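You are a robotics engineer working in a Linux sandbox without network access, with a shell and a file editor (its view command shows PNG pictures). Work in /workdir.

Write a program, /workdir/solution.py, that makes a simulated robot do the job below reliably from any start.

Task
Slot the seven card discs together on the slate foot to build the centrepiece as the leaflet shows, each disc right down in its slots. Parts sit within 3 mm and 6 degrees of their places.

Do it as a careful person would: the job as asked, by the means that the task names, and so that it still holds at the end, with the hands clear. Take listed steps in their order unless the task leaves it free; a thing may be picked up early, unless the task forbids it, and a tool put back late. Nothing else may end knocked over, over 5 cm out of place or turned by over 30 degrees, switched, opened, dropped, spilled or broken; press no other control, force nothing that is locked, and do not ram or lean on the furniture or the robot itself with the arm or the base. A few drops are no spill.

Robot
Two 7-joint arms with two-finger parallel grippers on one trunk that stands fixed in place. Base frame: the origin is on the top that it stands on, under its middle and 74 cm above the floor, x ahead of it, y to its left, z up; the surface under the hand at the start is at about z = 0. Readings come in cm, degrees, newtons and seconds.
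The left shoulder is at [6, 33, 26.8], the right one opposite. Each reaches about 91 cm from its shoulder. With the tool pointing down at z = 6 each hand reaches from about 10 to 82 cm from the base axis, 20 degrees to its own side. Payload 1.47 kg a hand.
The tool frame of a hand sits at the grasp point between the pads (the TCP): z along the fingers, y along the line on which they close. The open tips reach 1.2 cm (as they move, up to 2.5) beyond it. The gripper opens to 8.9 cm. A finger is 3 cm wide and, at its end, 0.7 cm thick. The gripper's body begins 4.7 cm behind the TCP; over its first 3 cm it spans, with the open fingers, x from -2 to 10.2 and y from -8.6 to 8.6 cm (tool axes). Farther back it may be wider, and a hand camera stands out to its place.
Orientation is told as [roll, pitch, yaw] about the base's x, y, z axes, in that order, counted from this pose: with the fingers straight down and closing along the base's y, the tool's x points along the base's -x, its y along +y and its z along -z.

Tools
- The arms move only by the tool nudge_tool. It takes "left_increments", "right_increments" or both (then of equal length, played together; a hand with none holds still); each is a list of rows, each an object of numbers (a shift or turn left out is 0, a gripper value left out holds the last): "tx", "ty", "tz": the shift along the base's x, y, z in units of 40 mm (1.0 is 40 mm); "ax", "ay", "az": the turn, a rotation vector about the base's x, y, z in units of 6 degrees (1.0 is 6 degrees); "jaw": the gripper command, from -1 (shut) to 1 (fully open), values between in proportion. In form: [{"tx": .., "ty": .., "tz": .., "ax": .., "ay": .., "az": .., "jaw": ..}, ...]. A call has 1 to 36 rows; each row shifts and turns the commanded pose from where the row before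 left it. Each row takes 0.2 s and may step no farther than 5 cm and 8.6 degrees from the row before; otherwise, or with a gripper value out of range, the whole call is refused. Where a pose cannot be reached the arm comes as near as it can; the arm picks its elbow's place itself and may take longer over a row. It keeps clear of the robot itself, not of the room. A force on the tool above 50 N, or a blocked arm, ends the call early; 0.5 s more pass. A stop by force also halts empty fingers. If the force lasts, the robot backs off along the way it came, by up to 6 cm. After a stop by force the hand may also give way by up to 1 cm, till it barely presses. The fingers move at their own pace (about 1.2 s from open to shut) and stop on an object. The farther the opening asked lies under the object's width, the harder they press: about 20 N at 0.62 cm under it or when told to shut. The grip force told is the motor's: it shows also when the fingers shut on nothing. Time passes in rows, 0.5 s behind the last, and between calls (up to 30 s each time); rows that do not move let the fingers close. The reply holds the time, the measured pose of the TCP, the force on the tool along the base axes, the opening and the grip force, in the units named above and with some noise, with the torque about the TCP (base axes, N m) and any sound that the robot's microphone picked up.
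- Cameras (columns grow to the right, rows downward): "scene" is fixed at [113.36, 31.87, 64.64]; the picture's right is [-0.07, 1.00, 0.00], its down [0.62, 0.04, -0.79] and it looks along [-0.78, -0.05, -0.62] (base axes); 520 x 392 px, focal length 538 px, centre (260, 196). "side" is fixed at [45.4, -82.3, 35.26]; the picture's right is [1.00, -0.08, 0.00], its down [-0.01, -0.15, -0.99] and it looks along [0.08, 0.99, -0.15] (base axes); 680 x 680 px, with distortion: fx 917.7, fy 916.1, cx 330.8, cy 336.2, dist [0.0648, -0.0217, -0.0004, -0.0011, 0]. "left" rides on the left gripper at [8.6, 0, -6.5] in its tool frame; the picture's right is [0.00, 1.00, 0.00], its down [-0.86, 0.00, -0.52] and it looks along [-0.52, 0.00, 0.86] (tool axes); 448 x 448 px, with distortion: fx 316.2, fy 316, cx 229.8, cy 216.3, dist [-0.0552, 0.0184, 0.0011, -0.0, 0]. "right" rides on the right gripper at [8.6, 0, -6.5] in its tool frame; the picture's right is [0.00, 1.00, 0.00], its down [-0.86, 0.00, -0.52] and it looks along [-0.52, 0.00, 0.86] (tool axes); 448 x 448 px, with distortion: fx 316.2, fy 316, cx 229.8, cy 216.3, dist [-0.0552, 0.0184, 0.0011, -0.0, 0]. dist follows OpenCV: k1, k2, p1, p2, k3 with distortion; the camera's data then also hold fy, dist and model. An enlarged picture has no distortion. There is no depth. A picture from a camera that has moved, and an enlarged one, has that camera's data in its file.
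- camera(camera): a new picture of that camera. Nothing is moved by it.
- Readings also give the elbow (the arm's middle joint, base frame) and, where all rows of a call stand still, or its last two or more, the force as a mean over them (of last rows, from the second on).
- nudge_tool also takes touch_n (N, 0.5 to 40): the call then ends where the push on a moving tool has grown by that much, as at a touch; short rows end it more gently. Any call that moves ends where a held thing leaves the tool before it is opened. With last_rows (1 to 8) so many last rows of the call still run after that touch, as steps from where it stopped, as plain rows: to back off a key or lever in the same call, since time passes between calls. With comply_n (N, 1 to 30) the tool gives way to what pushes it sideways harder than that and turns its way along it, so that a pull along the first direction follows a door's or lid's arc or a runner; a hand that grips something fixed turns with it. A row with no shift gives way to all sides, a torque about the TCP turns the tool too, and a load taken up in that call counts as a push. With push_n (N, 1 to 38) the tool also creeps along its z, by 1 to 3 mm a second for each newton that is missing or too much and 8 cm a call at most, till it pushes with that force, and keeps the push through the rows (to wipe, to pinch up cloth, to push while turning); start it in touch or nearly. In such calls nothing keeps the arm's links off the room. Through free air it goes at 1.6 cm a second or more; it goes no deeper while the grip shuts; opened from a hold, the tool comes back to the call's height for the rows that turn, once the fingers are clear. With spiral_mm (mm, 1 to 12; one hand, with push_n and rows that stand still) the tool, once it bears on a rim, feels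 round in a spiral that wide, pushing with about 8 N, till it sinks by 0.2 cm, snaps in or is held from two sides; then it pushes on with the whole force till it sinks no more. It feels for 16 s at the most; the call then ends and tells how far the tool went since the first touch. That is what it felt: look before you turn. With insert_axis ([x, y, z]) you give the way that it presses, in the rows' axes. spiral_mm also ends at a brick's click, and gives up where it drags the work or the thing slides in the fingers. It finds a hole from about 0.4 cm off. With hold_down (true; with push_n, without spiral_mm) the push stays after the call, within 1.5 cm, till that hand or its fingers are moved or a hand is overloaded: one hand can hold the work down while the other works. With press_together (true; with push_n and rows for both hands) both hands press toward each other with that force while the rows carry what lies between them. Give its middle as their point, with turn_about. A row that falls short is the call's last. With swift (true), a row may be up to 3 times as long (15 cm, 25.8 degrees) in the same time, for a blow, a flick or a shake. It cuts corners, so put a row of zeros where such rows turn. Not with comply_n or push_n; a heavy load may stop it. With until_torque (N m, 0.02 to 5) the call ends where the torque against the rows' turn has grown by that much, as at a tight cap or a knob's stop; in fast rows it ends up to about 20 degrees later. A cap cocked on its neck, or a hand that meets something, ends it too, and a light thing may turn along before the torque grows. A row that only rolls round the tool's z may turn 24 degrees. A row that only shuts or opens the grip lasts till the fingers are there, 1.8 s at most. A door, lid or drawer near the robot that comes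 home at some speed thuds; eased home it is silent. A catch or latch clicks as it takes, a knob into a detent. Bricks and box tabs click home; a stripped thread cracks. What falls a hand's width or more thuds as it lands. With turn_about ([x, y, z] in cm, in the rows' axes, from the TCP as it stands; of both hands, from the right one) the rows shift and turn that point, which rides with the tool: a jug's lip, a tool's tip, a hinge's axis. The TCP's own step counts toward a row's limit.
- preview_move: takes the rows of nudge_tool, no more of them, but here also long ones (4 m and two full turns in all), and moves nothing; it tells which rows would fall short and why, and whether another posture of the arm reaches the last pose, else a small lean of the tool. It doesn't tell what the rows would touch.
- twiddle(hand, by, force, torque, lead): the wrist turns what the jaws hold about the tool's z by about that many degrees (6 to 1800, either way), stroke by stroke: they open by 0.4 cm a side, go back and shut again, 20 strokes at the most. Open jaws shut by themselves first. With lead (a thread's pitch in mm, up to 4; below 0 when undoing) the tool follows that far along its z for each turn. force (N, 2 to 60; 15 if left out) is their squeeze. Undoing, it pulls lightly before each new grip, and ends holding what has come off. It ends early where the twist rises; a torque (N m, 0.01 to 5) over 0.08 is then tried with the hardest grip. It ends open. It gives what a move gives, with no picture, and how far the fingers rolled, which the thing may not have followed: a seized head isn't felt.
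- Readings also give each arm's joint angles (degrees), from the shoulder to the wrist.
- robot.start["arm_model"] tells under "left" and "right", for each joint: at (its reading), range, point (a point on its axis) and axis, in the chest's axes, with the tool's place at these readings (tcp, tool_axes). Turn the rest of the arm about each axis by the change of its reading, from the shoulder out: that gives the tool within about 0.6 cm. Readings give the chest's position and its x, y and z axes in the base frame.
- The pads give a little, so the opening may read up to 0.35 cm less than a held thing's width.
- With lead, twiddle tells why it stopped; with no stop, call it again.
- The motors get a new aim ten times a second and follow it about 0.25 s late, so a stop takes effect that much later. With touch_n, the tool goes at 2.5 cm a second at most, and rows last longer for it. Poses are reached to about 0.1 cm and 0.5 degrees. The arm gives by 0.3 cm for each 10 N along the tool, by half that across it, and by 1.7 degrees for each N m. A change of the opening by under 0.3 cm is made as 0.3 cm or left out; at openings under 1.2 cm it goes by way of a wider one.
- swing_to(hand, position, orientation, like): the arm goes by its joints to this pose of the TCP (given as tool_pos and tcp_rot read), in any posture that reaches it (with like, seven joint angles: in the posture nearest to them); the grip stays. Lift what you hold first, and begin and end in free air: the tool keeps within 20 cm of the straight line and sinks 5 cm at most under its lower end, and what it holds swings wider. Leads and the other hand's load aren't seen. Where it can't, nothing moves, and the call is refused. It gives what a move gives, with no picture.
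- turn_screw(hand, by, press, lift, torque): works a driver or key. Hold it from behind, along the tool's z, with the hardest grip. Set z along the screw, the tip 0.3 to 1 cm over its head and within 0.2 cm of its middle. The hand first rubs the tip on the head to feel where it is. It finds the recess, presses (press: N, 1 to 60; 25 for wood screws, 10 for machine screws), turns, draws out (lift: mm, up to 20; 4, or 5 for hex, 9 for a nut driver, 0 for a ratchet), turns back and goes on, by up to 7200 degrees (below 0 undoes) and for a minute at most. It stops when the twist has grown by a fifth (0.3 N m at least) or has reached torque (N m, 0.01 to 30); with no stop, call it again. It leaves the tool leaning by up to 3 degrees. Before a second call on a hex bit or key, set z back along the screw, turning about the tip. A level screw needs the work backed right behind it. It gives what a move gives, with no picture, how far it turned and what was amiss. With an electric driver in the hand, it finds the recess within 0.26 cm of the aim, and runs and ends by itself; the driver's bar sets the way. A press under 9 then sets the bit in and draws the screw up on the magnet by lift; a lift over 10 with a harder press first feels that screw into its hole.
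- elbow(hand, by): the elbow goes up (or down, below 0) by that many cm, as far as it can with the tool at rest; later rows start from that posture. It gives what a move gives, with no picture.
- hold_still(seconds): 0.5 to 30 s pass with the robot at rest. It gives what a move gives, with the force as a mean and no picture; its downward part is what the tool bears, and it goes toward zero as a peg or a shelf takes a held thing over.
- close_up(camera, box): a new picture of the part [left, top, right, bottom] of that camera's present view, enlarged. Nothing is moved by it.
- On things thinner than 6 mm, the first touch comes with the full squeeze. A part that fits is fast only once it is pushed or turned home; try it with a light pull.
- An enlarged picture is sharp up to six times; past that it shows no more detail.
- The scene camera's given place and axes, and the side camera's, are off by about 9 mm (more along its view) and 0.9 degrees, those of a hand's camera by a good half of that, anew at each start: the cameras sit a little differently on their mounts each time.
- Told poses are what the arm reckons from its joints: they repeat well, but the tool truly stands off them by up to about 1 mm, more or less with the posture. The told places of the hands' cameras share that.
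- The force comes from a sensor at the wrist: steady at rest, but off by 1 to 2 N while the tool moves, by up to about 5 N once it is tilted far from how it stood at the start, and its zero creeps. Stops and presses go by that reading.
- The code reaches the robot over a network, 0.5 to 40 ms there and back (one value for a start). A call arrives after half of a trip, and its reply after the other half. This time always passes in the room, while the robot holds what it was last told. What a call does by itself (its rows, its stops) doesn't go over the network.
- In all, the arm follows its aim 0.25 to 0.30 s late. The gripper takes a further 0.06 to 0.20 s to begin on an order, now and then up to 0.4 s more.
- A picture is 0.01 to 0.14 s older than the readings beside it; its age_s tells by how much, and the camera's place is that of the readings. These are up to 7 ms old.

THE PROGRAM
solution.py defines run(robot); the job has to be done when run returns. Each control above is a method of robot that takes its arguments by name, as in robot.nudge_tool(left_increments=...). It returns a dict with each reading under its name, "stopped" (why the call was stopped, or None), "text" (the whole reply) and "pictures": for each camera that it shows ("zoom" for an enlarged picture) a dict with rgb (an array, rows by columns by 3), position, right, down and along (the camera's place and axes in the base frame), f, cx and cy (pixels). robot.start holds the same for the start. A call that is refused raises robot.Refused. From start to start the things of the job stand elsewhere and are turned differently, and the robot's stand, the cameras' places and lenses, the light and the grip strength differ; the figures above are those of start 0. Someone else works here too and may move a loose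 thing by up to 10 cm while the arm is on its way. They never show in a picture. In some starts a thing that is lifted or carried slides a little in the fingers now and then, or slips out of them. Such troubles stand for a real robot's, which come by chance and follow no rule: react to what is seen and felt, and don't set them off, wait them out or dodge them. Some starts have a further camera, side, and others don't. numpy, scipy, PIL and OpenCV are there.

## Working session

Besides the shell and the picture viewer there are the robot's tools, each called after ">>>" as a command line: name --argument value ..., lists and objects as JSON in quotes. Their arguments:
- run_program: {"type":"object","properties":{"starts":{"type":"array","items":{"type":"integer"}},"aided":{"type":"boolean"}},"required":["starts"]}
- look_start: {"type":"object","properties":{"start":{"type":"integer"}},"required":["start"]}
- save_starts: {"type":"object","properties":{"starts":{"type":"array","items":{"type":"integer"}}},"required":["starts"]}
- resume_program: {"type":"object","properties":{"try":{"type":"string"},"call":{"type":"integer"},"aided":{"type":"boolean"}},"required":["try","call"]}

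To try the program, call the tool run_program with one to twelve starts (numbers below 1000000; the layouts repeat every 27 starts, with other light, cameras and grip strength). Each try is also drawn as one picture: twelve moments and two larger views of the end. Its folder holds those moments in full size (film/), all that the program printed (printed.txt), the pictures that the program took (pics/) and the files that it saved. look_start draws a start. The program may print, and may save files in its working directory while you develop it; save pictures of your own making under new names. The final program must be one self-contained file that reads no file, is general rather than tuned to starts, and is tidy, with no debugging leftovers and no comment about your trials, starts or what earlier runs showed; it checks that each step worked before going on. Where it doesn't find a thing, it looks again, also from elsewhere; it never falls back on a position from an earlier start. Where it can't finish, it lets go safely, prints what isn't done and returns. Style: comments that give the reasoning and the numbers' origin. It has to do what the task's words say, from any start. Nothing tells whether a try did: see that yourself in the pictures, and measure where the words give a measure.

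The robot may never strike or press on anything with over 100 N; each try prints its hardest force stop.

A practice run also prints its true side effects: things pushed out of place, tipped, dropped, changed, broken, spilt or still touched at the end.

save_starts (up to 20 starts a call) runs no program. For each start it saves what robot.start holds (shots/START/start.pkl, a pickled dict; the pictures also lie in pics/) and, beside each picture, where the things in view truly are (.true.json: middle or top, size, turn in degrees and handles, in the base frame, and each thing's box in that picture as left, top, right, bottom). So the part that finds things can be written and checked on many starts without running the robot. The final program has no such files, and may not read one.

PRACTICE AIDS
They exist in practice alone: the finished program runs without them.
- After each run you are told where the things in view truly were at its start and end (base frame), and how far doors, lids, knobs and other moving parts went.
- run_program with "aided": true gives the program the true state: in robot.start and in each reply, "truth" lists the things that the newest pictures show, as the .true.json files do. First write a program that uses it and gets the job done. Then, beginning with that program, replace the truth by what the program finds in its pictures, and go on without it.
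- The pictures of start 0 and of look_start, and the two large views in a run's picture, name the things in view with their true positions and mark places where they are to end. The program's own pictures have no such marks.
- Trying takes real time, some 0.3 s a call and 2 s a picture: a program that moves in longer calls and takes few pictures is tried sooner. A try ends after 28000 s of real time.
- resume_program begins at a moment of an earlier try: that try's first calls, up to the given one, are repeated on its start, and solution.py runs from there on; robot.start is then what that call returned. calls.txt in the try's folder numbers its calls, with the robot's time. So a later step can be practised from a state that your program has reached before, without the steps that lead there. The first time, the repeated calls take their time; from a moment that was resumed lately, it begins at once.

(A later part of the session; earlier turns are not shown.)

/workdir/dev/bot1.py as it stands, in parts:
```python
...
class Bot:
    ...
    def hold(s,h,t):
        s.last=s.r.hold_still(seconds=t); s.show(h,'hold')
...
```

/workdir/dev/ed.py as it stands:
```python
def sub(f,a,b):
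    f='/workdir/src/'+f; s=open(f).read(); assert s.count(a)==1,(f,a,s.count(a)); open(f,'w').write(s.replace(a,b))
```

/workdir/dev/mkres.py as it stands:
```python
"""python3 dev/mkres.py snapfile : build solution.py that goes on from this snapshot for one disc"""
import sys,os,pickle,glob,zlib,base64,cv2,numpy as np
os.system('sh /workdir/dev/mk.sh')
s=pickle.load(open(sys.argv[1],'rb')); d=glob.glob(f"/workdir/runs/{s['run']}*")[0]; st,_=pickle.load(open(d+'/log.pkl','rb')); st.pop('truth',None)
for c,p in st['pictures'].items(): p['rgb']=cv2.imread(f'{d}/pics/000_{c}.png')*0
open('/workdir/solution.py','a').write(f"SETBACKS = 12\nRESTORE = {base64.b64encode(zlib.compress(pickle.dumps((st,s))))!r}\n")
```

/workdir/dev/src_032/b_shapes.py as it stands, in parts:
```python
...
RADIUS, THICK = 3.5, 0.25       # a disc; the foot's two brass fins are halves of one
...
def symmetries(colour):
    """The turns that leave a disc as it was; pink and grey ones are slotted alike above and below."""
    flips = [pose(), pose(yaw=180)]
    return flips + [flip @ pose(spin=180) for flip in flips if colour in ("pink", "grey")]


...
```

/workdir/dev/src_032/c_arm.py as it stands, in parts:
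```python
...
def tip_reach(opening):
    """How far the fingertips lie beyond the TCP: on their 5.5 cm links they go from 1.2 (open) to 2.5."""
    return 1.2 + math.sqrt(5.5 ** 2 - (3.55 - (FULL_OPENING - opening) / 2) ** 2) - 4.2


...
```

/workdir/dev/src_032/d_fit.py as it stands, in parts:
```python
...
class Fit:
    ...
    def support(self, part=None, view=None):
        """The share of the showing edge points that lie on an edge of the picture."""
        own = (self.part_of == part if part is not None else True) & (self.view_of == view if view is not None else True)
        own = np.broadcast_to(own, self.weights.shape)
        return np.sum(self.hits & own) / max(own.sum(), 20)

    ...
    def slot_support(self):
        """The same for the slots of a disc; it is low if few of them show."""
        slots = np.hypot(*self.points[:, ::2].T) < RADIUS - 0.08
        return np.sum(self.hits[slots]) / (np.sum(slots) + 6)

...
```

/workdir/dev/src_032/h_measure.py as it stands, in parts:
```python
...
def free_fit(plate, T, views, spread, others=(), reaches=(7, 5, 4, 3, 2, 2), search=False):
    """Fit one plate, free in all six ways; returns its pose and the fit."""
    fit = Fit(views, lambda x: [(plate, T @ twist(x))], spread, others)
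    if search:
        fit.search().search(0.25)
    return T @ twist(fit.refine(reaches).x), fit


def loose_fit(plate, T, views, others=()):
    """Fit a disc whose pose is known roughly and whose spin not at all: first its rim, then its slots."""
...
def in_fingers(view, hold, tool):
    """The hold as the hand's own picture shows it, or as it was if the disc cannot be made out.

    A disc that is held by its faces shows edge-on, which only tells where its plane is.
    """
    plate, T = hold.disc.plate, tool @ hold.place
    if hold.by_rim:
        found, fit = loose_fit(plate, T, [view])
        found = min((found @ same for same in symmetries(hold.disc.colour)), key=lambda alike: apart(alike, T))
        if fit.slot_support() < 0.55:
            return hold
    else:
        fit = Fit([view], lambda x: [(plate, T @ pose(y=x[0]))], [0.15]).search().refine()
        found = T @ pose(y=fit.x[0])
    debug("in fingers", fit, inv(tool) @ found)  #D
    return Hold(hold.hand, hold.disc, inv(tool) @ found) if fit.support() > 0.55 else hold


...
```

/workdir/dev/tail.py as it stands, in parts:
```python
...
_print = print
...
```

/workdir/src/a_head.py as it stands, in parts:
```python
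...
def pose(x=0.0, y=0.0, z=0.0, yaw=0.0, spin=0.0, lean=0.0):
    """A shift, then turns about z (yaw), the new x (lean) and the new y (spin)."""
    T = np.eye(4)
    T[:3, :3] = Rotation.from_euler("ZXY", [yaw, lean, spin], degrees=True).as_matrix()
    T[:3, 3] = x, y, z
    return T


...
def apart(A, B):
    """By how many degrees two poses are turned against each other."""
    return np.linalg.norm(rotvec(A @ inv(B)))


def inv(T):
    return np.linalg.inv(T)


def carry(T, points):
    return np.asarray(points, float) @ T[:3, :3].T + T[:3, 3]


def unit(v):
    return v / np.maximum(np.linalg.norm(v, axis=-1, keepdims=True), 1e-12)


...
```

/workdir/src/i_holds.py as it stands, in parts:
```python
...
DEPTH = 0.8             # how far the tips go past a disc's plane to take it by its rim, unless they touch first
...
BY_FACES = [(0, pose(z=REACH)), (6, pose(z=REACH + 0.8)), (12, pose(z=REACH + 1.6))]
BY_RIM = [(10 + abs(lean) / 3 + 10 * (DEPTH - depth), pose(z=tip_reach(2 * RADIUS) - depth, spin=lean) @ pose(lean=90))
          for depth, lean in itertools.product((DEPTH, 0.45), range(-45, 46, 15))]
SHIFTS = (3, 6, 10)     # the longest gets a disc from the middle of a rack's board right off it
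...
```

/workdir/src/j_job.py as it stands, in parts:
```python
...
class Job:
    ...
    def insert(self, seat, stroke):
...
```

View /workdir/view/a.jpg

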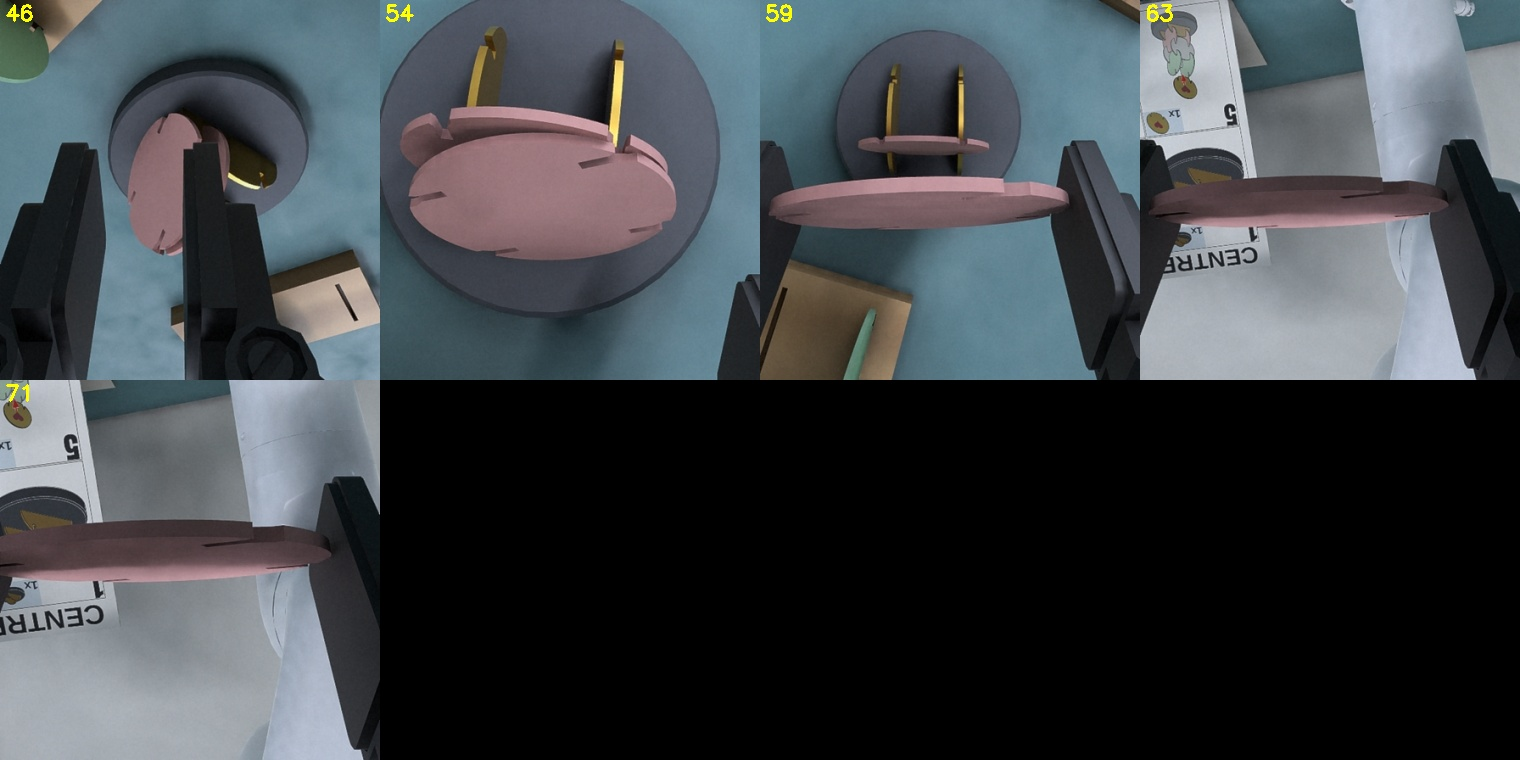

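```bash
cd /workdir && python3 - <<'EOF'
import sys; sys.path.insert(0,'/workdir/dev')
from ed import sub
sub('h_measure.py','''        found, fit = loose_fit(plate, T, [view])
        found = min((found @ same for same in symmetries(hold.disc.colour)), key=lambda alike: apart(alike, T))
        if fit.slot_support() < 0.55:
            return hold
''','''        found, fit = free_fit(plate, T, [view], (0.1, 0.1, 0.1, 2, 2, 2))
        if fit.support() < 0.8 or fit.slot_support() < 0.55:
            found, fit = loose_fit(plate, T, [view])
            found = min((found @ same for same in symmetries(hold.disc.colour)), key=lambda alike: apart(alike, T))
        # Its middle can only be midway between the pads, which are 3 wide.
        if fit.slot_support() < 0.55 or np.any(np.abs(inv(tool) @ found)[:2, 3] > (1.5, 0.3)):
            return hold
''')
sub('i_holds.py','''BY_RIM = [(10 + abs(lean) / 3 + 10 * (DEPTH - depth), pose(z=tip_reach(2 * RADIUS) - depth, spin=lean) @ pose(lean=90))
          for''','''# Leaning by about 40 degrees, a disc that is held by its rim shows only its edge to the hand's camera.
BY_RIM = [(10 + abs(lean) / 3 + 20 * (lean > 20) + 10 * (DEPTH - depth),
           pose(z=tip_reach(2 * RADIUS) - depth, spin=lean) @ pose(lean=90))
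          for''')
EOF
cat > /tmp/lv.py <<'EOF'
exec(open('/workdir/dev/snap.py').read())
for pen,p in BY_RIM[:7]: _print(round(pen),unit(carry(inv(p),(8.6,0,-6.5)))[1].round(2))
EOF
python3 /tmp/lv.py; python3 dev/mkres.py snaps/032_start19_0497.pkl; grep -c . runs/032_start19/calls.txt; sed -n 495,499p runs/032_start19/calls.txt;  python3 dev/calls.py 032_start19 495 498 | cut -c1-60
```

```text
25 -1.0
20 -0.95
15 -0.83
10 -0.66
15 -0.44
40 -0.2
45 0.07
515
495 679.6 s swing_to
496 680.7 s hold_still
497 680.7 s close_up
498 687.3 s nudge_tool
499 689.3 s swing_to
495 679.6 swing_to left -> [ 13.39 -17.47  32.59] like [ 74.
496 680.7 hold_still    
497 None close_up left   
498 687.3 nudge_tool left d[0 0 0] jaw-1.0 at [13.42, -17.46
```

>>> resume_program --try "032_start19" --call 497 --aided true

```text
start 19: the program ran to its end; ended at 800 s after 68 calls; force stops 0; side effects: none; picture: runs/036_start19/film.png
truly, at the start (base frame, cm): slate foot middle [23.5, -26.4, 2.8], turned -10.0 degrees; slotted disc middle [8.3, -16.5, 4.2], turned -24.0 degrees; slotted disc middle [44.4, -42.1, 4.2], turned -57.0 degrees; slotted disc middle [10.5, -11.5, 4.2], turned -24.0 degrees; slotted disc middle [35.2, -48.2, 4.2], turned -57.0 degrees; slotted disc middle [6.0, -21.5, 4.2], turned -24.0 degrees; slotted disc middle [39.8, -45.1, 4.2], turned -57.0 degrees; slotted disc middle [12.8, -6.5, 4.2], turned -24.0 degrees; leaflet middle [45.6, -12.4, 13.3], turned -46.0 degrees; disc rack middle [39.8, -45.2, 0.8], turned -57.0 degrees; window handle middle [41.4, -97.0, 28.7], turned to 0.0 degrees (shut 0.0, open 90.0)
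truly, at the end (base frame, cm): slate foot middle [23.7, -26.3, 2.8], turned -8.0 degrees; slotted disc middle [25.7, -26.6, 5.6], turned -98.0 degrees; slotted disc middle [21.8, -26.0, 5.6], turned 82.0 degrees; slotted disc middle [24.0, -24.4, 9.2], turned -9.0 degrees; slotted disc middle [23.5, -28.3, 9.2], turned 172.0 degrees; slotted disc middle [21.8, -26.0, 12.8], turned -98.0 degrees; slotted disc middle [25.7, -26.6, 12.8], turned -98.0 degrees; slotted disc middle [12.8, -6.5, 4.2], turned -25.0 degrees; leaflet middle [45.6, -12.4, 13.3], turned -46.0 degrees; disc rack middle [9.4, -14.0, 0.8], turned -25.0 degrees; disc rack middle [39.9, -45.2, 0.8], turned -57.0 degrees
truly, parts that move: window handle turns from 0 (shut) to 90 (open) degrees: 0 at the start, 0 to 0 on the way, 0 at the end
Setback: no clear way for the arm
DEV at call 9 698.6
DONE 800.3
calls 68 cpu 16
```

```bash
cd /workdir; cat dev/mk.sh; sh dev/mk.sh; wc -l src/*.py dev/tail.py solution.py; ls; ls runs 2>/dev/null | tail -5
```

```text
cd /workdir; cat src/*.py dev/tail.py > solution.py
[ -n "$1" ] && echo "DROPS = '$1'.split(','); SETBACKS = 36" >> solution.py
python3 -c "import solution"
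    99 src/a_head.py
   290 src/b_shapes.py
   127 src/c_arm.py
   205 src/d_fit.py
   173 src/e_plan.py
   306 src/f_body.py
   237 src/g_find.py
   109 src/h_measure.py
   192 src/i_holds.py
   707 src/j_job.py
   111 dev/tail.py
  2556 solution.py
  5112 total
dev
old
pics
runs
shots
snaps
solution.py
src
start0
view
032_start19
033_start13
034_start13
035_start16
036_start19
```

```bash
cd /workdir; cat src/a_head.py src/b_shapes.py src/c_arm.py
```

```text
"""Build the slotted-disc centrepiece on its slate foot.

Lengths are in cm, angles in degrees, poses are 4x4 matrices in the robot's base frame.
"""
import contextlib
import heapq
import itertools
import math
from collections import namedtuple

import cv2
import numpy as np
from scipy.optimize import least_squares, linear_sum_assignment
from scipy.spatial import ConvexHull, HalfspaceIntersection
from scipy.spatial.distance import cdist
from scipy.spatial.transform import Rotation

HANDS = ("left", "right")
RANDOM = np.random.default_rng(0)


class Trouble(Exception):
    """A step that did not work out."""


class NoWay(Trouble):
    """An arm cannot get to where it is wanted."""


class Bump(Trouble):
    """An arm has met something where the way should have been clear."""


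class Missing(Trouble):
    """A thing has to be looked for again."""

    def __init__(self, thing, why="is not where it was"):
        super().__init__(f"the {thing.name} {why}")
        self.thing = thing


class Astray(Trouble):
    """A disc is neither in its rack, nor in the fingers, nor in its seat."""

    def __init__(self, disc, near, how):
        super().__init__(f"a {disc.colour} disc {how}")
        self.disc, self.near = disc, near


# ---------------------------------------------------------------- poses

def pose(x=0.0, y=0.0, z=0.0, yaw=0.0, spin=0.0, lean=0.0):
    """A shift, then turns about z (yaw), the new x (lean) and the new y (spin)."""
    T = np.eye(4)
    T[:3, :3] = Rotation.from_euler("ZXY", [yaw, lean, spin], degrees=True).as_matrix()
    T[:3, 3] = x, y, z
    return T


def angles(T):
    """The yaw, spin and lean of a pose."""
    yaw, lean, spin = Rotation.from_matrix(T[:3, :3]).as_euler("ZXY", degrees=True)
    return yaw, spin, lean


def twist(v):
    """The pose for a shift v[:3] and a rotation vector v[3:]."""
    T = np.eye(4)
    T[:3, :3] = cv2.Rodrigues(np.radians(np.asarray(v[3:], float)))[0]
    T[:3, 3] = v[:3]
    return T


def rotvec(R):
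    return Rotation.from_matrix(R[:3, :3]).as_rotvec(degrees=True)


def apart(A, B):
    """By how many degrees two poses are turned against each other."""
    return np.linalg.norm(rotvec(A @ inv(B)))


def inv(T):
    return np.linalg.inv(T)


def carry(T, points):
    return np.asarray(points, float) @ T[:3, :3].T + T[:3, 3]


def unit(v):
    return v / np.maximum(np.linalg.norm(v, axis=-1, keepdims=True), 1e-12)


def wrap(angle, period=360.0):
    return (angle + period / 2) % period - period / 2


DOWN = np.diag([-1.0, 1.0, -1.0, 1.0])      # the tool's axes at roll = pitch = yaw = 0


# ---------------------------------------------------------------- the parts' shapes

# Sizes of the kit, measured in enlarged pictures.
RADIUS, THICK = 3.5, 0.25       # a disc; the foot's two brass fins are halves of one
HALF_SPAN = 2.0                 # a slot's distance from the disc's upright middle line
ROOTS = {HALF_SPAN: 1.8, 0.0: 2.2}      # how far from the disc's level middle line a slot ends, by its place
SLOT_HALF = 0.15
FLARE_HALF, FLARE_DEPTH = 0.30, 0.33
FOOT_RADIUS, FOOT_TOP = 6.0, 2.0
RACK_WIDTH, RACK_TOP, RACK_PITCH, RACK_END = 7.0, 1.6, 5.5, 2.0
RACK_DISC_Z = 4.2               # height of a disc's middle while it stands in a rack


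class Plate:
    """An outline in the x-z plane, anticlockwise, made thick along y."""

    def __init__(self, outline, thick, spacing=0.12):
        self.half = thick / 2
        a = np.array(outline, float)
        step = np.roll(a, -1, 0) - a
        ahead = np.insert(unit(step), 1, 0, axis=1)
        across = np.array([0.0, 1.0, 0.0])
        outward = np.cross(across, ahead)
        edges = []              # point, direction, the two faces that meet there, whether they form a corner
        for i, (x, z) in enumerate(a):
            count = max(1, round(math.hypot(*step[i]) / spacing))
            for s, side in itertools.product((np.arange(count) + 0.5) / count, (-1, 1)):
                point = x + s * step[i, 0], side * self.half, z + s * step[i, 1]
                edges.append((point, ahead[i], side * across, outward[i], True))
            count = max(2, round(thick / spacing))
            for s in (np.arange(count) + 1.0) / (count + 1) - 0.5:
                edges.append(((x, s * thick, z), across, outward[i - 1], outward[i], outward[i - 1] @ outward[i] < 0.9))
        self.points, self.directions, self.face_a, self.face_b, self.sharp = (np.array(e) for e in zip(*edges))
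        self.low, self.high = np.insert(a.min(0), 1, -self.half), np.insert(a.max(0), 1, self.half)
        self.cell = np.ptp(a, axis=0).max() / 700
        self.solid = np.zeros((702, 702), np.uint8)
        cv2.fillPoly(self.solid, [np.rint((a - a.min(0)) / self.cell).astype(np.int32)], 1)
        self.solid = cv2.erode(self.solid, np.ones((3, 3)))

    def hides(self, eye, points):
        """Which points lie behind this plate as seen from the eye (all in the plate's frame)."""
        ray = points - eye
        ray[np.abs(ray) < 1e-9] = 1e-9
        ends = (self.low + 0.005 - eye) / ray, (self.high - 0.005 - eye) / ray
        enter = np.maximum(np.minimum(*ends).max(1), 0)
        leave = np.minimum(np.maximum(*ends).min(1), 1 - 0.03 / np.linalg.norm(ray, axis=1))
        hidden = enter < leave
        t = np.linspace(enter[hidden], leave[hidden], 9)
        at = np.rint((eye + t[..., None] * ray[hidden] - self.low) / self.cell).astype(int)
        hidden[hidden] = self.solid[at[..., 2], at[..., 0]].any(0)
        return hidden

    def showing(self, eye):
        """Which edge points lie on an outline or on a corner that faces the eye."""
        a, b = (np.sum((eye - self.points) * face, 1) > 0 for face in (self.face_a, self.face_b))
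        return (a != b) | (a & self.sharp)


def rim(x):
    """Height of a disc's rim above its middle at x."""
    return math.sqrt(RADIUS ** 2 - x * x)


def half_outline(slots):
    """The upper half of a disc, from right to left, with a flared slot at each x in slots."""
    def arc(x0, x1):
        a0, a1 = math.acos(x0 / RADIUS), math.acos(x1 / RADIUS)
        return [(RADIUS * math.cos(a), RADIUS * math.sin(a)) for a in np.linspace(a0, a1, 2 + int((a1 - a0) / 0.04))]

    points, start = [], RADIUS
    for x in sorted(slots, reverse=True):
        neck = rim(x) - FLARE_DEPTH
        walls = []
        for side in (1, -1):
            wall = [(x + side * SLOT_HALF, ROOTS[abs(x)]), (x + side * SLOT_HALF, neck)]
            # The flare widens until it meets the rim, or else goes on straight up to it.
            flare = np.linspace(wall[1], (x + side * FLARE_HALF, rim(x)), 60)
            end_x, end_z = flare[np.hypot(*flare.T) < RADIUS][-1]
            if rim(end_x) - end_z > 0.02:
                wall.append((end_x, end_z))
            walls.append(wall + [(end_x, rim(end_x))])
        points += arc(start, walls[0][-1][0])[:-1] + walls[0][::-1] + walls[1][:-1]
        start = walls[1][-1][0]
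    return points + arc(start, -RADIUS)


def disc_plate(top_slots):
    lower = [(-x, -z) for x, z in half_outline((-HALF_SPAN, HALF_SPAN))]
    return Plate(half_outline(top_slots)[:-1] + lower[:-1], THICK)


def box_plate(x0, x1, z0, z1, thick, spacing=0.3):
    return Plate([(x0, z0), (x1, z0), (x1, z1), (x0, z1)], thick, spacing)


def round_plate(radius, thick, spacing):
    a = np.linspace(0, 2 * math.pi, round(2 * math.pi * radius / spacing), endpoint=False)
    return Plate(radius * np.c_[np.cos(a), np.sin(a)], thick, spacing)


PAIR = (-HALF_SPAN, HALF_SPAN)
DISC = {"pink": disc_plate(PAIR), "grey": disc_plate(PAIR), "green": disc_plate((0.0,)), "gold": disc_plate(())}
FIN = Plate(half_outline(PAIR), THICK)
BLANK = round_plate(RADIUS, THICK, 0.14)        # a disc without slots, for when its spin is not known
SLATE = round_plate(FOOT_RADIUS, FOOT_TOP, 0.6)

LEVELS = ("pink", "pink", "grey", "grey", "green", "green", "gold")      # the leaflet's order
LEAFLET_WIDTH, LEAFLET_TOP = 42.0, 26.5
LEAFLET_FRONT, LEAFLET_RIDGE, LEAFLET_BACK = -9.65, 3.75, 9.65          # along its y; it faces -y


def seats():
    """Where the discs belong, in the foot's frame: each level across the last, root on root."""
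    found, z = [], FOOT_TOP
    for level in range(3):
        z += 2 * ROOTS[HALF_SPAN]
        found += [pose(z=z, yaw=90 * (level + 1)) @ pose(y=side) for side in PAIR]
    return found + [pose(z=z + ROOTS[0] + ROOTS[HALF_SPAN])]


def symmetries(colour):
    """The turns that leave a disc as it was; pink and grey ones are slotted alike above and below."""
    flips = [pose(), pose(yaw=180)]
    return flips + [flip @ pose(spin=180) for flip in flips if colour in ("pink", "grey")]


# A solid is a pose with half sizes: three for a box, or radius and half thickness for a cylinder along y.
DISC_SOLID = (RADIUS, THICK / 2)


def upright(x, y, radius, height):
    """A cylinder that stands on the table."""
    return pose(x, y, height / 2, lean=90), (radius, height / 2)


def grown(solids, margin):
    return [(T, np.add(half, margin)) for T, half in solids]


def distance(points, solids):
    """How far points lie from the nearest solid; below 0 inside one."""
    found = np.full(points.shape[:-1], np.inf)
    for T, half in solids:
        offsets = np.abs((points - T[:3, 3]) @ T[:3, :3])
        if len(half) == 2:
            offsets = np.stack([np.hypot(offsets[..., 0], offsets[..., 2]), offsets[..., 1]], axis=-1)
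        beyond = offsets - half
        found = np.minimum(found, np.linalg.norm(np.maximum(beyond, 0), axis=-1) + np.minimum(beyond.max(-1), 0))
    return found


def ring(radius, count, y=0.0):
    """Points on a circle about y."""
    a = np.arange(count) * 2 * math.pi / count
    return np.c_[radius * np.sin(a), np.full(count, y), radius * np.cos(a)]


def corners(solids):
    """Points that span the solids."""
    signs = np.array(list(itertools.product((-1, 1), repeat=3)))
    return np.vstack([carry(T, signs * half if len(half) == 3 else np.vstack([ring(half[0], 20, y) for y in (-half[1], half[1])]))
                      for T, half in solids])


class Part:
    """A plate that belongs to a thing."""

    def __init__(self, plate, place, colour=None):
        self.plate, self.place, self.colour = plate, place, colour


class Thing:
    """Something that stands on the table; T is its pose, or None while that is not known."""

    def __init__(self, name, parts, bodies=(), screens=()):
        self.name, self.parts, self.T = name, parts, None
        self.bodies = bodies        # (place, half sizes, paint) of the solids that are no discs
        self.screens = list(screens)    # parts that hide others, but whose own edges are too faint or unsure to go by

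    def laid_out(self, T=None):
        return [(part.plate, (self.T if T is None else T) @ part.place) for part in self.parts]

    def plates(self, without=None):
        return [(part.plate, self.T @ part.place) for part in self.parts + self.screens if part is not without]

    def discs(self):
        return [part for part in self.parts + self.screens if part.colour]

    def remove(self, disc):
        self.parts, self.screens = ([part for part in parts if part is not disc] for parts in (self.parts, self.screens))

    def painted_solids(self, T=None, without=None):
        own = [*self.bodies, *((disc.place, DISC_SOLID, disc.colour) for disc in self.discs() if disc is not without)]
        return [((self.T if T is None else T) @ place, half, paint) for place, half, paint in own]

    def solids(self, T=None, without=None):
        return [solid[:2] for solid in self.painted_solids(T, without)]

    def outline(self):
        """Boxes round the parts whose edges are fitted."""
        return [(T @ pose(*(plate.high + plate.low) / 2), (plate.high - plate.low) / 2) for plate, T in self.laid_out()]

    def top(self):
        return corners(self.solids())[:, 2].max()

    def ledges(self):
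        """Poses along its low edges that a disc can lean on, with x pointing outwards."""
        return []


class Tower(Thing):
    """The foot and the discs that are on it so far."""

    least_support = 0.55        # the share of its edges that a picture has to show if it is there

    def __init__(self):
        fins = [Part(FIN, pose(y=side, z=FOOT_TOP)) for side in PAIR]
        slate = Part(SLATE, pose(z=FOOT_TOP / 2, lean=90))
        bodies = [(fin.place, DISC_SOLID, "brass") for fin in fins] + [(slate.place, (FOOT_RADIUS, FOOT_TOP / 2), "slate")]
        super().__init__("foot", fins, bodies, [slate])

    def ledges(self):
        return [self.T @ pose(yaw=yaw) @ pose(FOOT_RADIUS, 0, FOOT_TOP) for yaw in range(0, 360, 20)]

    def put_on(self, disc, seat):
        """A new disc only counts as a screen, until it is seen to be seated."""
        disc.place = seat
        self.screens.append(disc)

    def unchecked(self):
        return [part for part in self.screens if part.colour]

    def free_seats(self):
        """The empty seats of the lowest level that has any."""
        empty = [seat for seat in seats() if all(np.linalg.norm((seat - disc.place)[:3, 3]) > 1 for disc in self.discs())]
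        return [seat for seat in empty if seat[2, 3] < empty[0][2, 3] + 1]

    def bearers(self, seat):
        """The two parts that a seat rests on."""
        return [part for part in self.parts if part.place[2, 3] < seat[2, 3] - 1][-2:]


class Rack(Thing):
    """A board with a row of grooves, along its y, for the discs."""

    least_support = 0.4         # the board's own edges are faint

    def __init__(self, count):
        self.length = RACK_PITCH * (count - 1) + 2 * RACK_END
        board = Part(box_plate(-RACK_WIDTH / 2, RACK_WIDTH / 2, 0, RACK_TOP, self.length), pose())
        # Until their colours are known the discs are taken as plain ones.
        discs = [Part(DISC["gold"], pose(y=RACK_PITCH * (i - (count - 1) / 2), z=RACK_DISC_Z), "gold") for i in range(count)]
        super().__init__(f"rack for {count}", [board] + discs,
                         [(pose(z=RACK_TOP / 2), (RACK_WIDTH / 2, self.length / 2, RACK_TOP / 2), "wood")])

    def ledges(self):
        span = self.length / 2 - RACK_END - RACK_PITCH / 2
        half = [pose(RACK_WIDTH / 2, y, RACK_TOP) for y in np.arange(-span, span + 1, RACK_PITCH / 2)]
        half.append(pose(0, self.length / 2, RACK_TOP, 90))
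        return [self.T @ pose(yaw=yaw) @ ledge for yaw in (0, 180) for ledge in half]


class Leaflet(Thing):
    """A card folded like a tent."""

    def __init__(self):
        side = [(LEAFLET_FRONT, 0), (LEAFLET_BACK, 0), (LEAFLET_RIDGE, LEAFLET_TOP)]
        # Two panels, each taken 2 cm thicker and larger than it is, as its place is only known roughly.
        panels = [(pose(y=(foot + LEAFLET_RIDGE) / 2, z=LEAFLET_TOP / 2,
                        lean=math.degrees(math.atan2(foot - LEAFLET_RIDGE, LEAFLET_TOP))),
                   (LEAFLET_WIDTH / 2 + 1, 1, math.hypot(foot - LEAFLET_RIDGE, LEAFLET_TOP) / 2 + 1), "paper")
                  for foot in (LEAFLET_FRONT, LEAFLET_BACK)]
        super().__init__("leaflet", [Part(Plate(side, LEAFLET_WIDTH, 1.0), pose(yaw=90))], panels)


class Stray(Thing):
    """A disc that has got loose; it may lie, lean or stand anyhow."""

    def __init__(self, disc, near, T=None):
        disc.place = pose()
        super().__init__(f"loose {disc.colour} disc", [disc])
        self.near, self.T = near, T     # near: where it was last known to be


def seated(disc, offset):
    """Whether a disc's pose in a seat's frame is within the task's 3 mm and 6 degrees, less what pictures may be off."""
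    turned = min(apart(offset, same) for same in symmetries(disc.colour))
    return np.linalg.norm(offset[:3, 3]) < 0.25 and turned < 5


# ---------------------------------------------------------------- the arms' geometry

def balls(a, b, radius, count):
    """Spheres (x, y, z, radius) strung from a to b."""
    return [(*p, radius) for p in np.linspace(a, b, count)]


# Points on the seven joint axes and the TCP, from the shoulder, with all joints at zero
# (robot.start["arm_model"] turned back to zero).  Joints 1, 3, 5, 7 then turn about z and
# the others about y; the left arm is the right one's mirror image.
JOINTS = np.array([[0, 0, 0], [0, 0, 0], [0, 0, 29.3], [5.25, 0, 29.3],
                   [-2.5, 0, 63.55], [-2.5, 0, 63.55], [-10.1, 0, 73.25]])
TCP_AT_ZERO = pose(-10.1, 0, 88.24, yaw=180)
# Spheres that cover the column and links 1 to 6 in that posture, sized from the arm's outlines in pictures.
LINK_BALLS = [balls((0, 0, -20), (0, 0, -11), 5.0, 3) + [(0, 0, -26.8, 7.0), (-6.5, 0, -23.5, 3.0)],
              [(0, 0, -6.5, 5.2), (0, -2.3, 0, 5.4)],
              balls((0, 7.5, 0), (0, 7.5, 11.3), 5.4, 3) + balls((0, 0, 10), (0, 0, 18), 5.0, 2),
              [(0, 1, 26, 5.0), (5.25, 2.3, 29.3, 5.2)],
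              balls((5.25, -6.6, 29.3), (-2.5, -6.6, 37.5), 5.0, 3) + [(-2.5, -5, 44, 4.8)] + balls((-2.5, 0, 40), (-2.5, 0, 47), 4.8, 2),
              [(-2.5, -2.5, 52, 4.3), (-2.5, -5, 57.5, 4.0), (-2.5, -4.8, 63.5, 4.4)],
              balls((-2.5, 0.7, 63.5), (-10.1, 0.7, 63.5), 4.5, 2) + [(-10.1, 0, 69, 4.3)]]
# The same in the tool's frame: gripper body, camera and its stalk, and the box opposite.
PALM_BALLS = (balls((0, -2, -9), (0, 2, -9), 3.8, 2) + [(0, 0, -14, 4.5)]
              + [(9.7, 0, -7.6, 2.3), (6, 0, -10.5, 1.5), (-4.7, 0, -11, 2.5)])
LOAD_BALL = (0, 0, 3.0, 4.2)      # the fingers and a disc, even one that has slid down by 1
# The trunk between the arms, in the base frame: socket, bracket and the mast leaning back.
TRUNK_BALLS = np.array([(0, 0, 3, 5), (0, 0, 8, 4.5), (5.3, 0, 11.3, 2.8), (-5, 0, 12, 4.5)]
                       + balls((-1, 0, 14), (-16, 0, 80), 2.5, 14))
FULL_OPENING = 8.9


def tip_reach(opening):
    """How far the fingertips lie beyond the TCP: on their 5.5 cm links they go from 1.2 (open) to 2.5."""
    return 1.2 + math.sqrt(5.5 ** 2 - (3.55 - (FULL_OPENING - opening) / 2) ** 2) - 4.2


def hand_balls(opening):
    """Spheres that cover a hand closely, for work between the discs: tips, pads, finger roots, links and palm."""
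    tip, pad = tip_reach(opening), opening / 2
    finger = [(x, pad + radius, tip - back, radius)
              for radius, backs, count in ((0.4, (0.4, 1.0), 5), (0.85, (1.9, 2.8), 3), (1.4, (4.4,), 2))
              for back in backs for x in np.linspace(-1, 1, count) * max(1.55 - radius, 0.5)]
    finger += balls((0, pad + 2.4, tip - 6.1), (0, 3.5, -9), 2.0, 3)[:2]
    return np.array(finger + [(x, -y, z, radius) for x, y, z, radius in finger] + PALM_BALLS)


def turn(axis, degrees):
    """Rotation matrices about x, y or z (axis 0, 1, 2) for an array of angles."""
    K = np.cross(np.eye(3), np.eye(3)[axis])
    a = np.radians(degrees)[..., None, None]
    return np.eye(3) + np.sin(a) * K + (1 - np.cos(a)) * (K @ K)


class Arm:
    """Forward and inverse kinematics of one arm, for many postures at once."""

    def __init__(self, model, chest):
        self.low, self.high = np.array(model["range"]).T
        self.shoulder = np.add(chest, model["point"][0])
        self.mirror = np.sign(model["axis"][0][2])
        self.signs = np.where(np.arange(7) % 2, 1.0, self.mirror)
        self.cover(FULL_OPENING)

    def cover(self, opening):
        """Lay out the spheres for this opening; the last one takes in the fingers and a disc in them."""
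        knuckle = opening / 2 + 2.6
        links = LINK_BALLS + [PALM_BALLS + balls((0, -knuckle, -4.7), (0, knuckle, -4.7), 2.2, 2) + [LOAD_BALL]]
        self.link = np.array([i for i, link in enumerate(links) for _ in link])
        self.local = np.array([(x, y * self.mirror, z, 1) for link in links for x, y, z, _ in link])
        self.radii = np.array([ball[3] for link in links for ball in link])

    def frames(self, q):
        """Poses of the column, links 1 to 6 and the tool: (postures, 8, 4, 4)."""
        q = np.atleast_2d(q) * self.signs
        T = np.tile(pose(*self.shoulder), (len(q), 8, 1, 1))
        for i in range(7):
            step = np.tile(np.eye(4), (len(q), 1, 1))
            step[:, :3, :3] = turn(1 if i % 2 else 2, q[:, i])
            step[:, :3, 3] = JOINTS[i] - step[:, :3, :3] @ JOINTS[i]
            T[:, i + 1] = T[:, i] @ step
        T[:, 7] = T[:, 7] @ TCP_AT_ZERO
        return T

    def tool(self, q):
        return self.frames(q)[0, 7]

    def centres(self, q):
        """Where the covering spheres are: (postures, spheres, 3)."""
        return np.einsum("nsij,sj->nsi", self.frames(q)[:, self.link, :3], self.local)

    def postures(self, T):
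        """All postures that put the tool at T, with joint 7 as the free parameter."""
        q7 = np.arange(-170.0, 170.0, 0.5)
        R6 = (T @ inv(TCP_AT_ZERO))[:3, :3] @ turn(2, -q7)
        wrist = T[:3, 3] - self.shoulder - R6 @ (TCP_AT_ZERO[:3, 3] - JOINTS[4])
        upper, fore = JOINTS[3], JOINTS[4] - JOINTS[3]
        with np.errstate(invalid="ignore"):
            # The wrist's distance from the shoulder fixes the elbow's bend.
            cos = (np.sum(wrist ** 2, 1) - upper @ upper - fore @ fore) / (2 * math.hypot(*upper) * math.hypot(*fore))
            q4 = np.degrees(np.arccos(cos) + math.atan2(upper[0], upper[2]) - math.atan2(fore[0], fore[2]))
            # The line from shoulder to wrist, seen from link 4 and from link 6, gives joints 5 and 6.
            v = turn(1, -q4) @ upper + fore
            w = np.einsum("nji,nj->ni", R6, wrist)
            bend = np.degrees(np.arcsin(-w[:, 1] / v[:, 0]))
        found = []
        for q5 in (bend, wrap(180 - bend)):
            q6 = wrap(np.degrees(np.arctan2(np.cos(np.radians(q5)) * v[:, 0], v[:, 2]) - np.arctan2(w[:, 0], w[:, 2])))
            R3 = R6 @ turn(1, -q6) @ turn(2, -q5) @ turn(1, -q4)
            for s in (1, -1):
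                q1 = np.degrees(np.arctan2(s * R3[:, 1, 2], s * R3[:, 0, 2]))
                q2 = s * np.degrees(np.arccos(np.clip(R3[:, 2, 2], -1, 1)))
                q3 = np.degrees(np.arctan2(s * R3[:, 2, 1], -s * R3[:, 2, 0]))
                found.append(np.c_[q1, q2, q3, q4, q5, q6, q7] * self.signs)
        q = np.vstack(found)
        return q[np.all((q > self.low + 3) & (q < self.high - 3), axis=1)]

    def strain(self, q):
        """How awkward postures are: twisted out of the upright plane, stretched, or near a joint's stop.

        A hand that is folded back meets the forearm from about -50 degrees of joint 6 on.
        """
        twisted = np.abs(q[:, 2]) / 15 + np.abs(wrap(q[:, 4], 180)) / 15 + 3 * (np.abs(q[:, 4]) > 90)
        stretched = np.maximum(50 - q[:, 3], 0) ** 2 / 150 + np.maximum(-15 - q[:, 5], 0) ** 2 / 15
        cramped = np.sum(np.maximum(30 - np.minimum(q - self.low, self.high - q), 0) ** 2, 1) / 150
        return twisted + stretched + cramped + np.maximum(np.abs(q[:, 6]) - 90, 0) ** 2 / 1000
```

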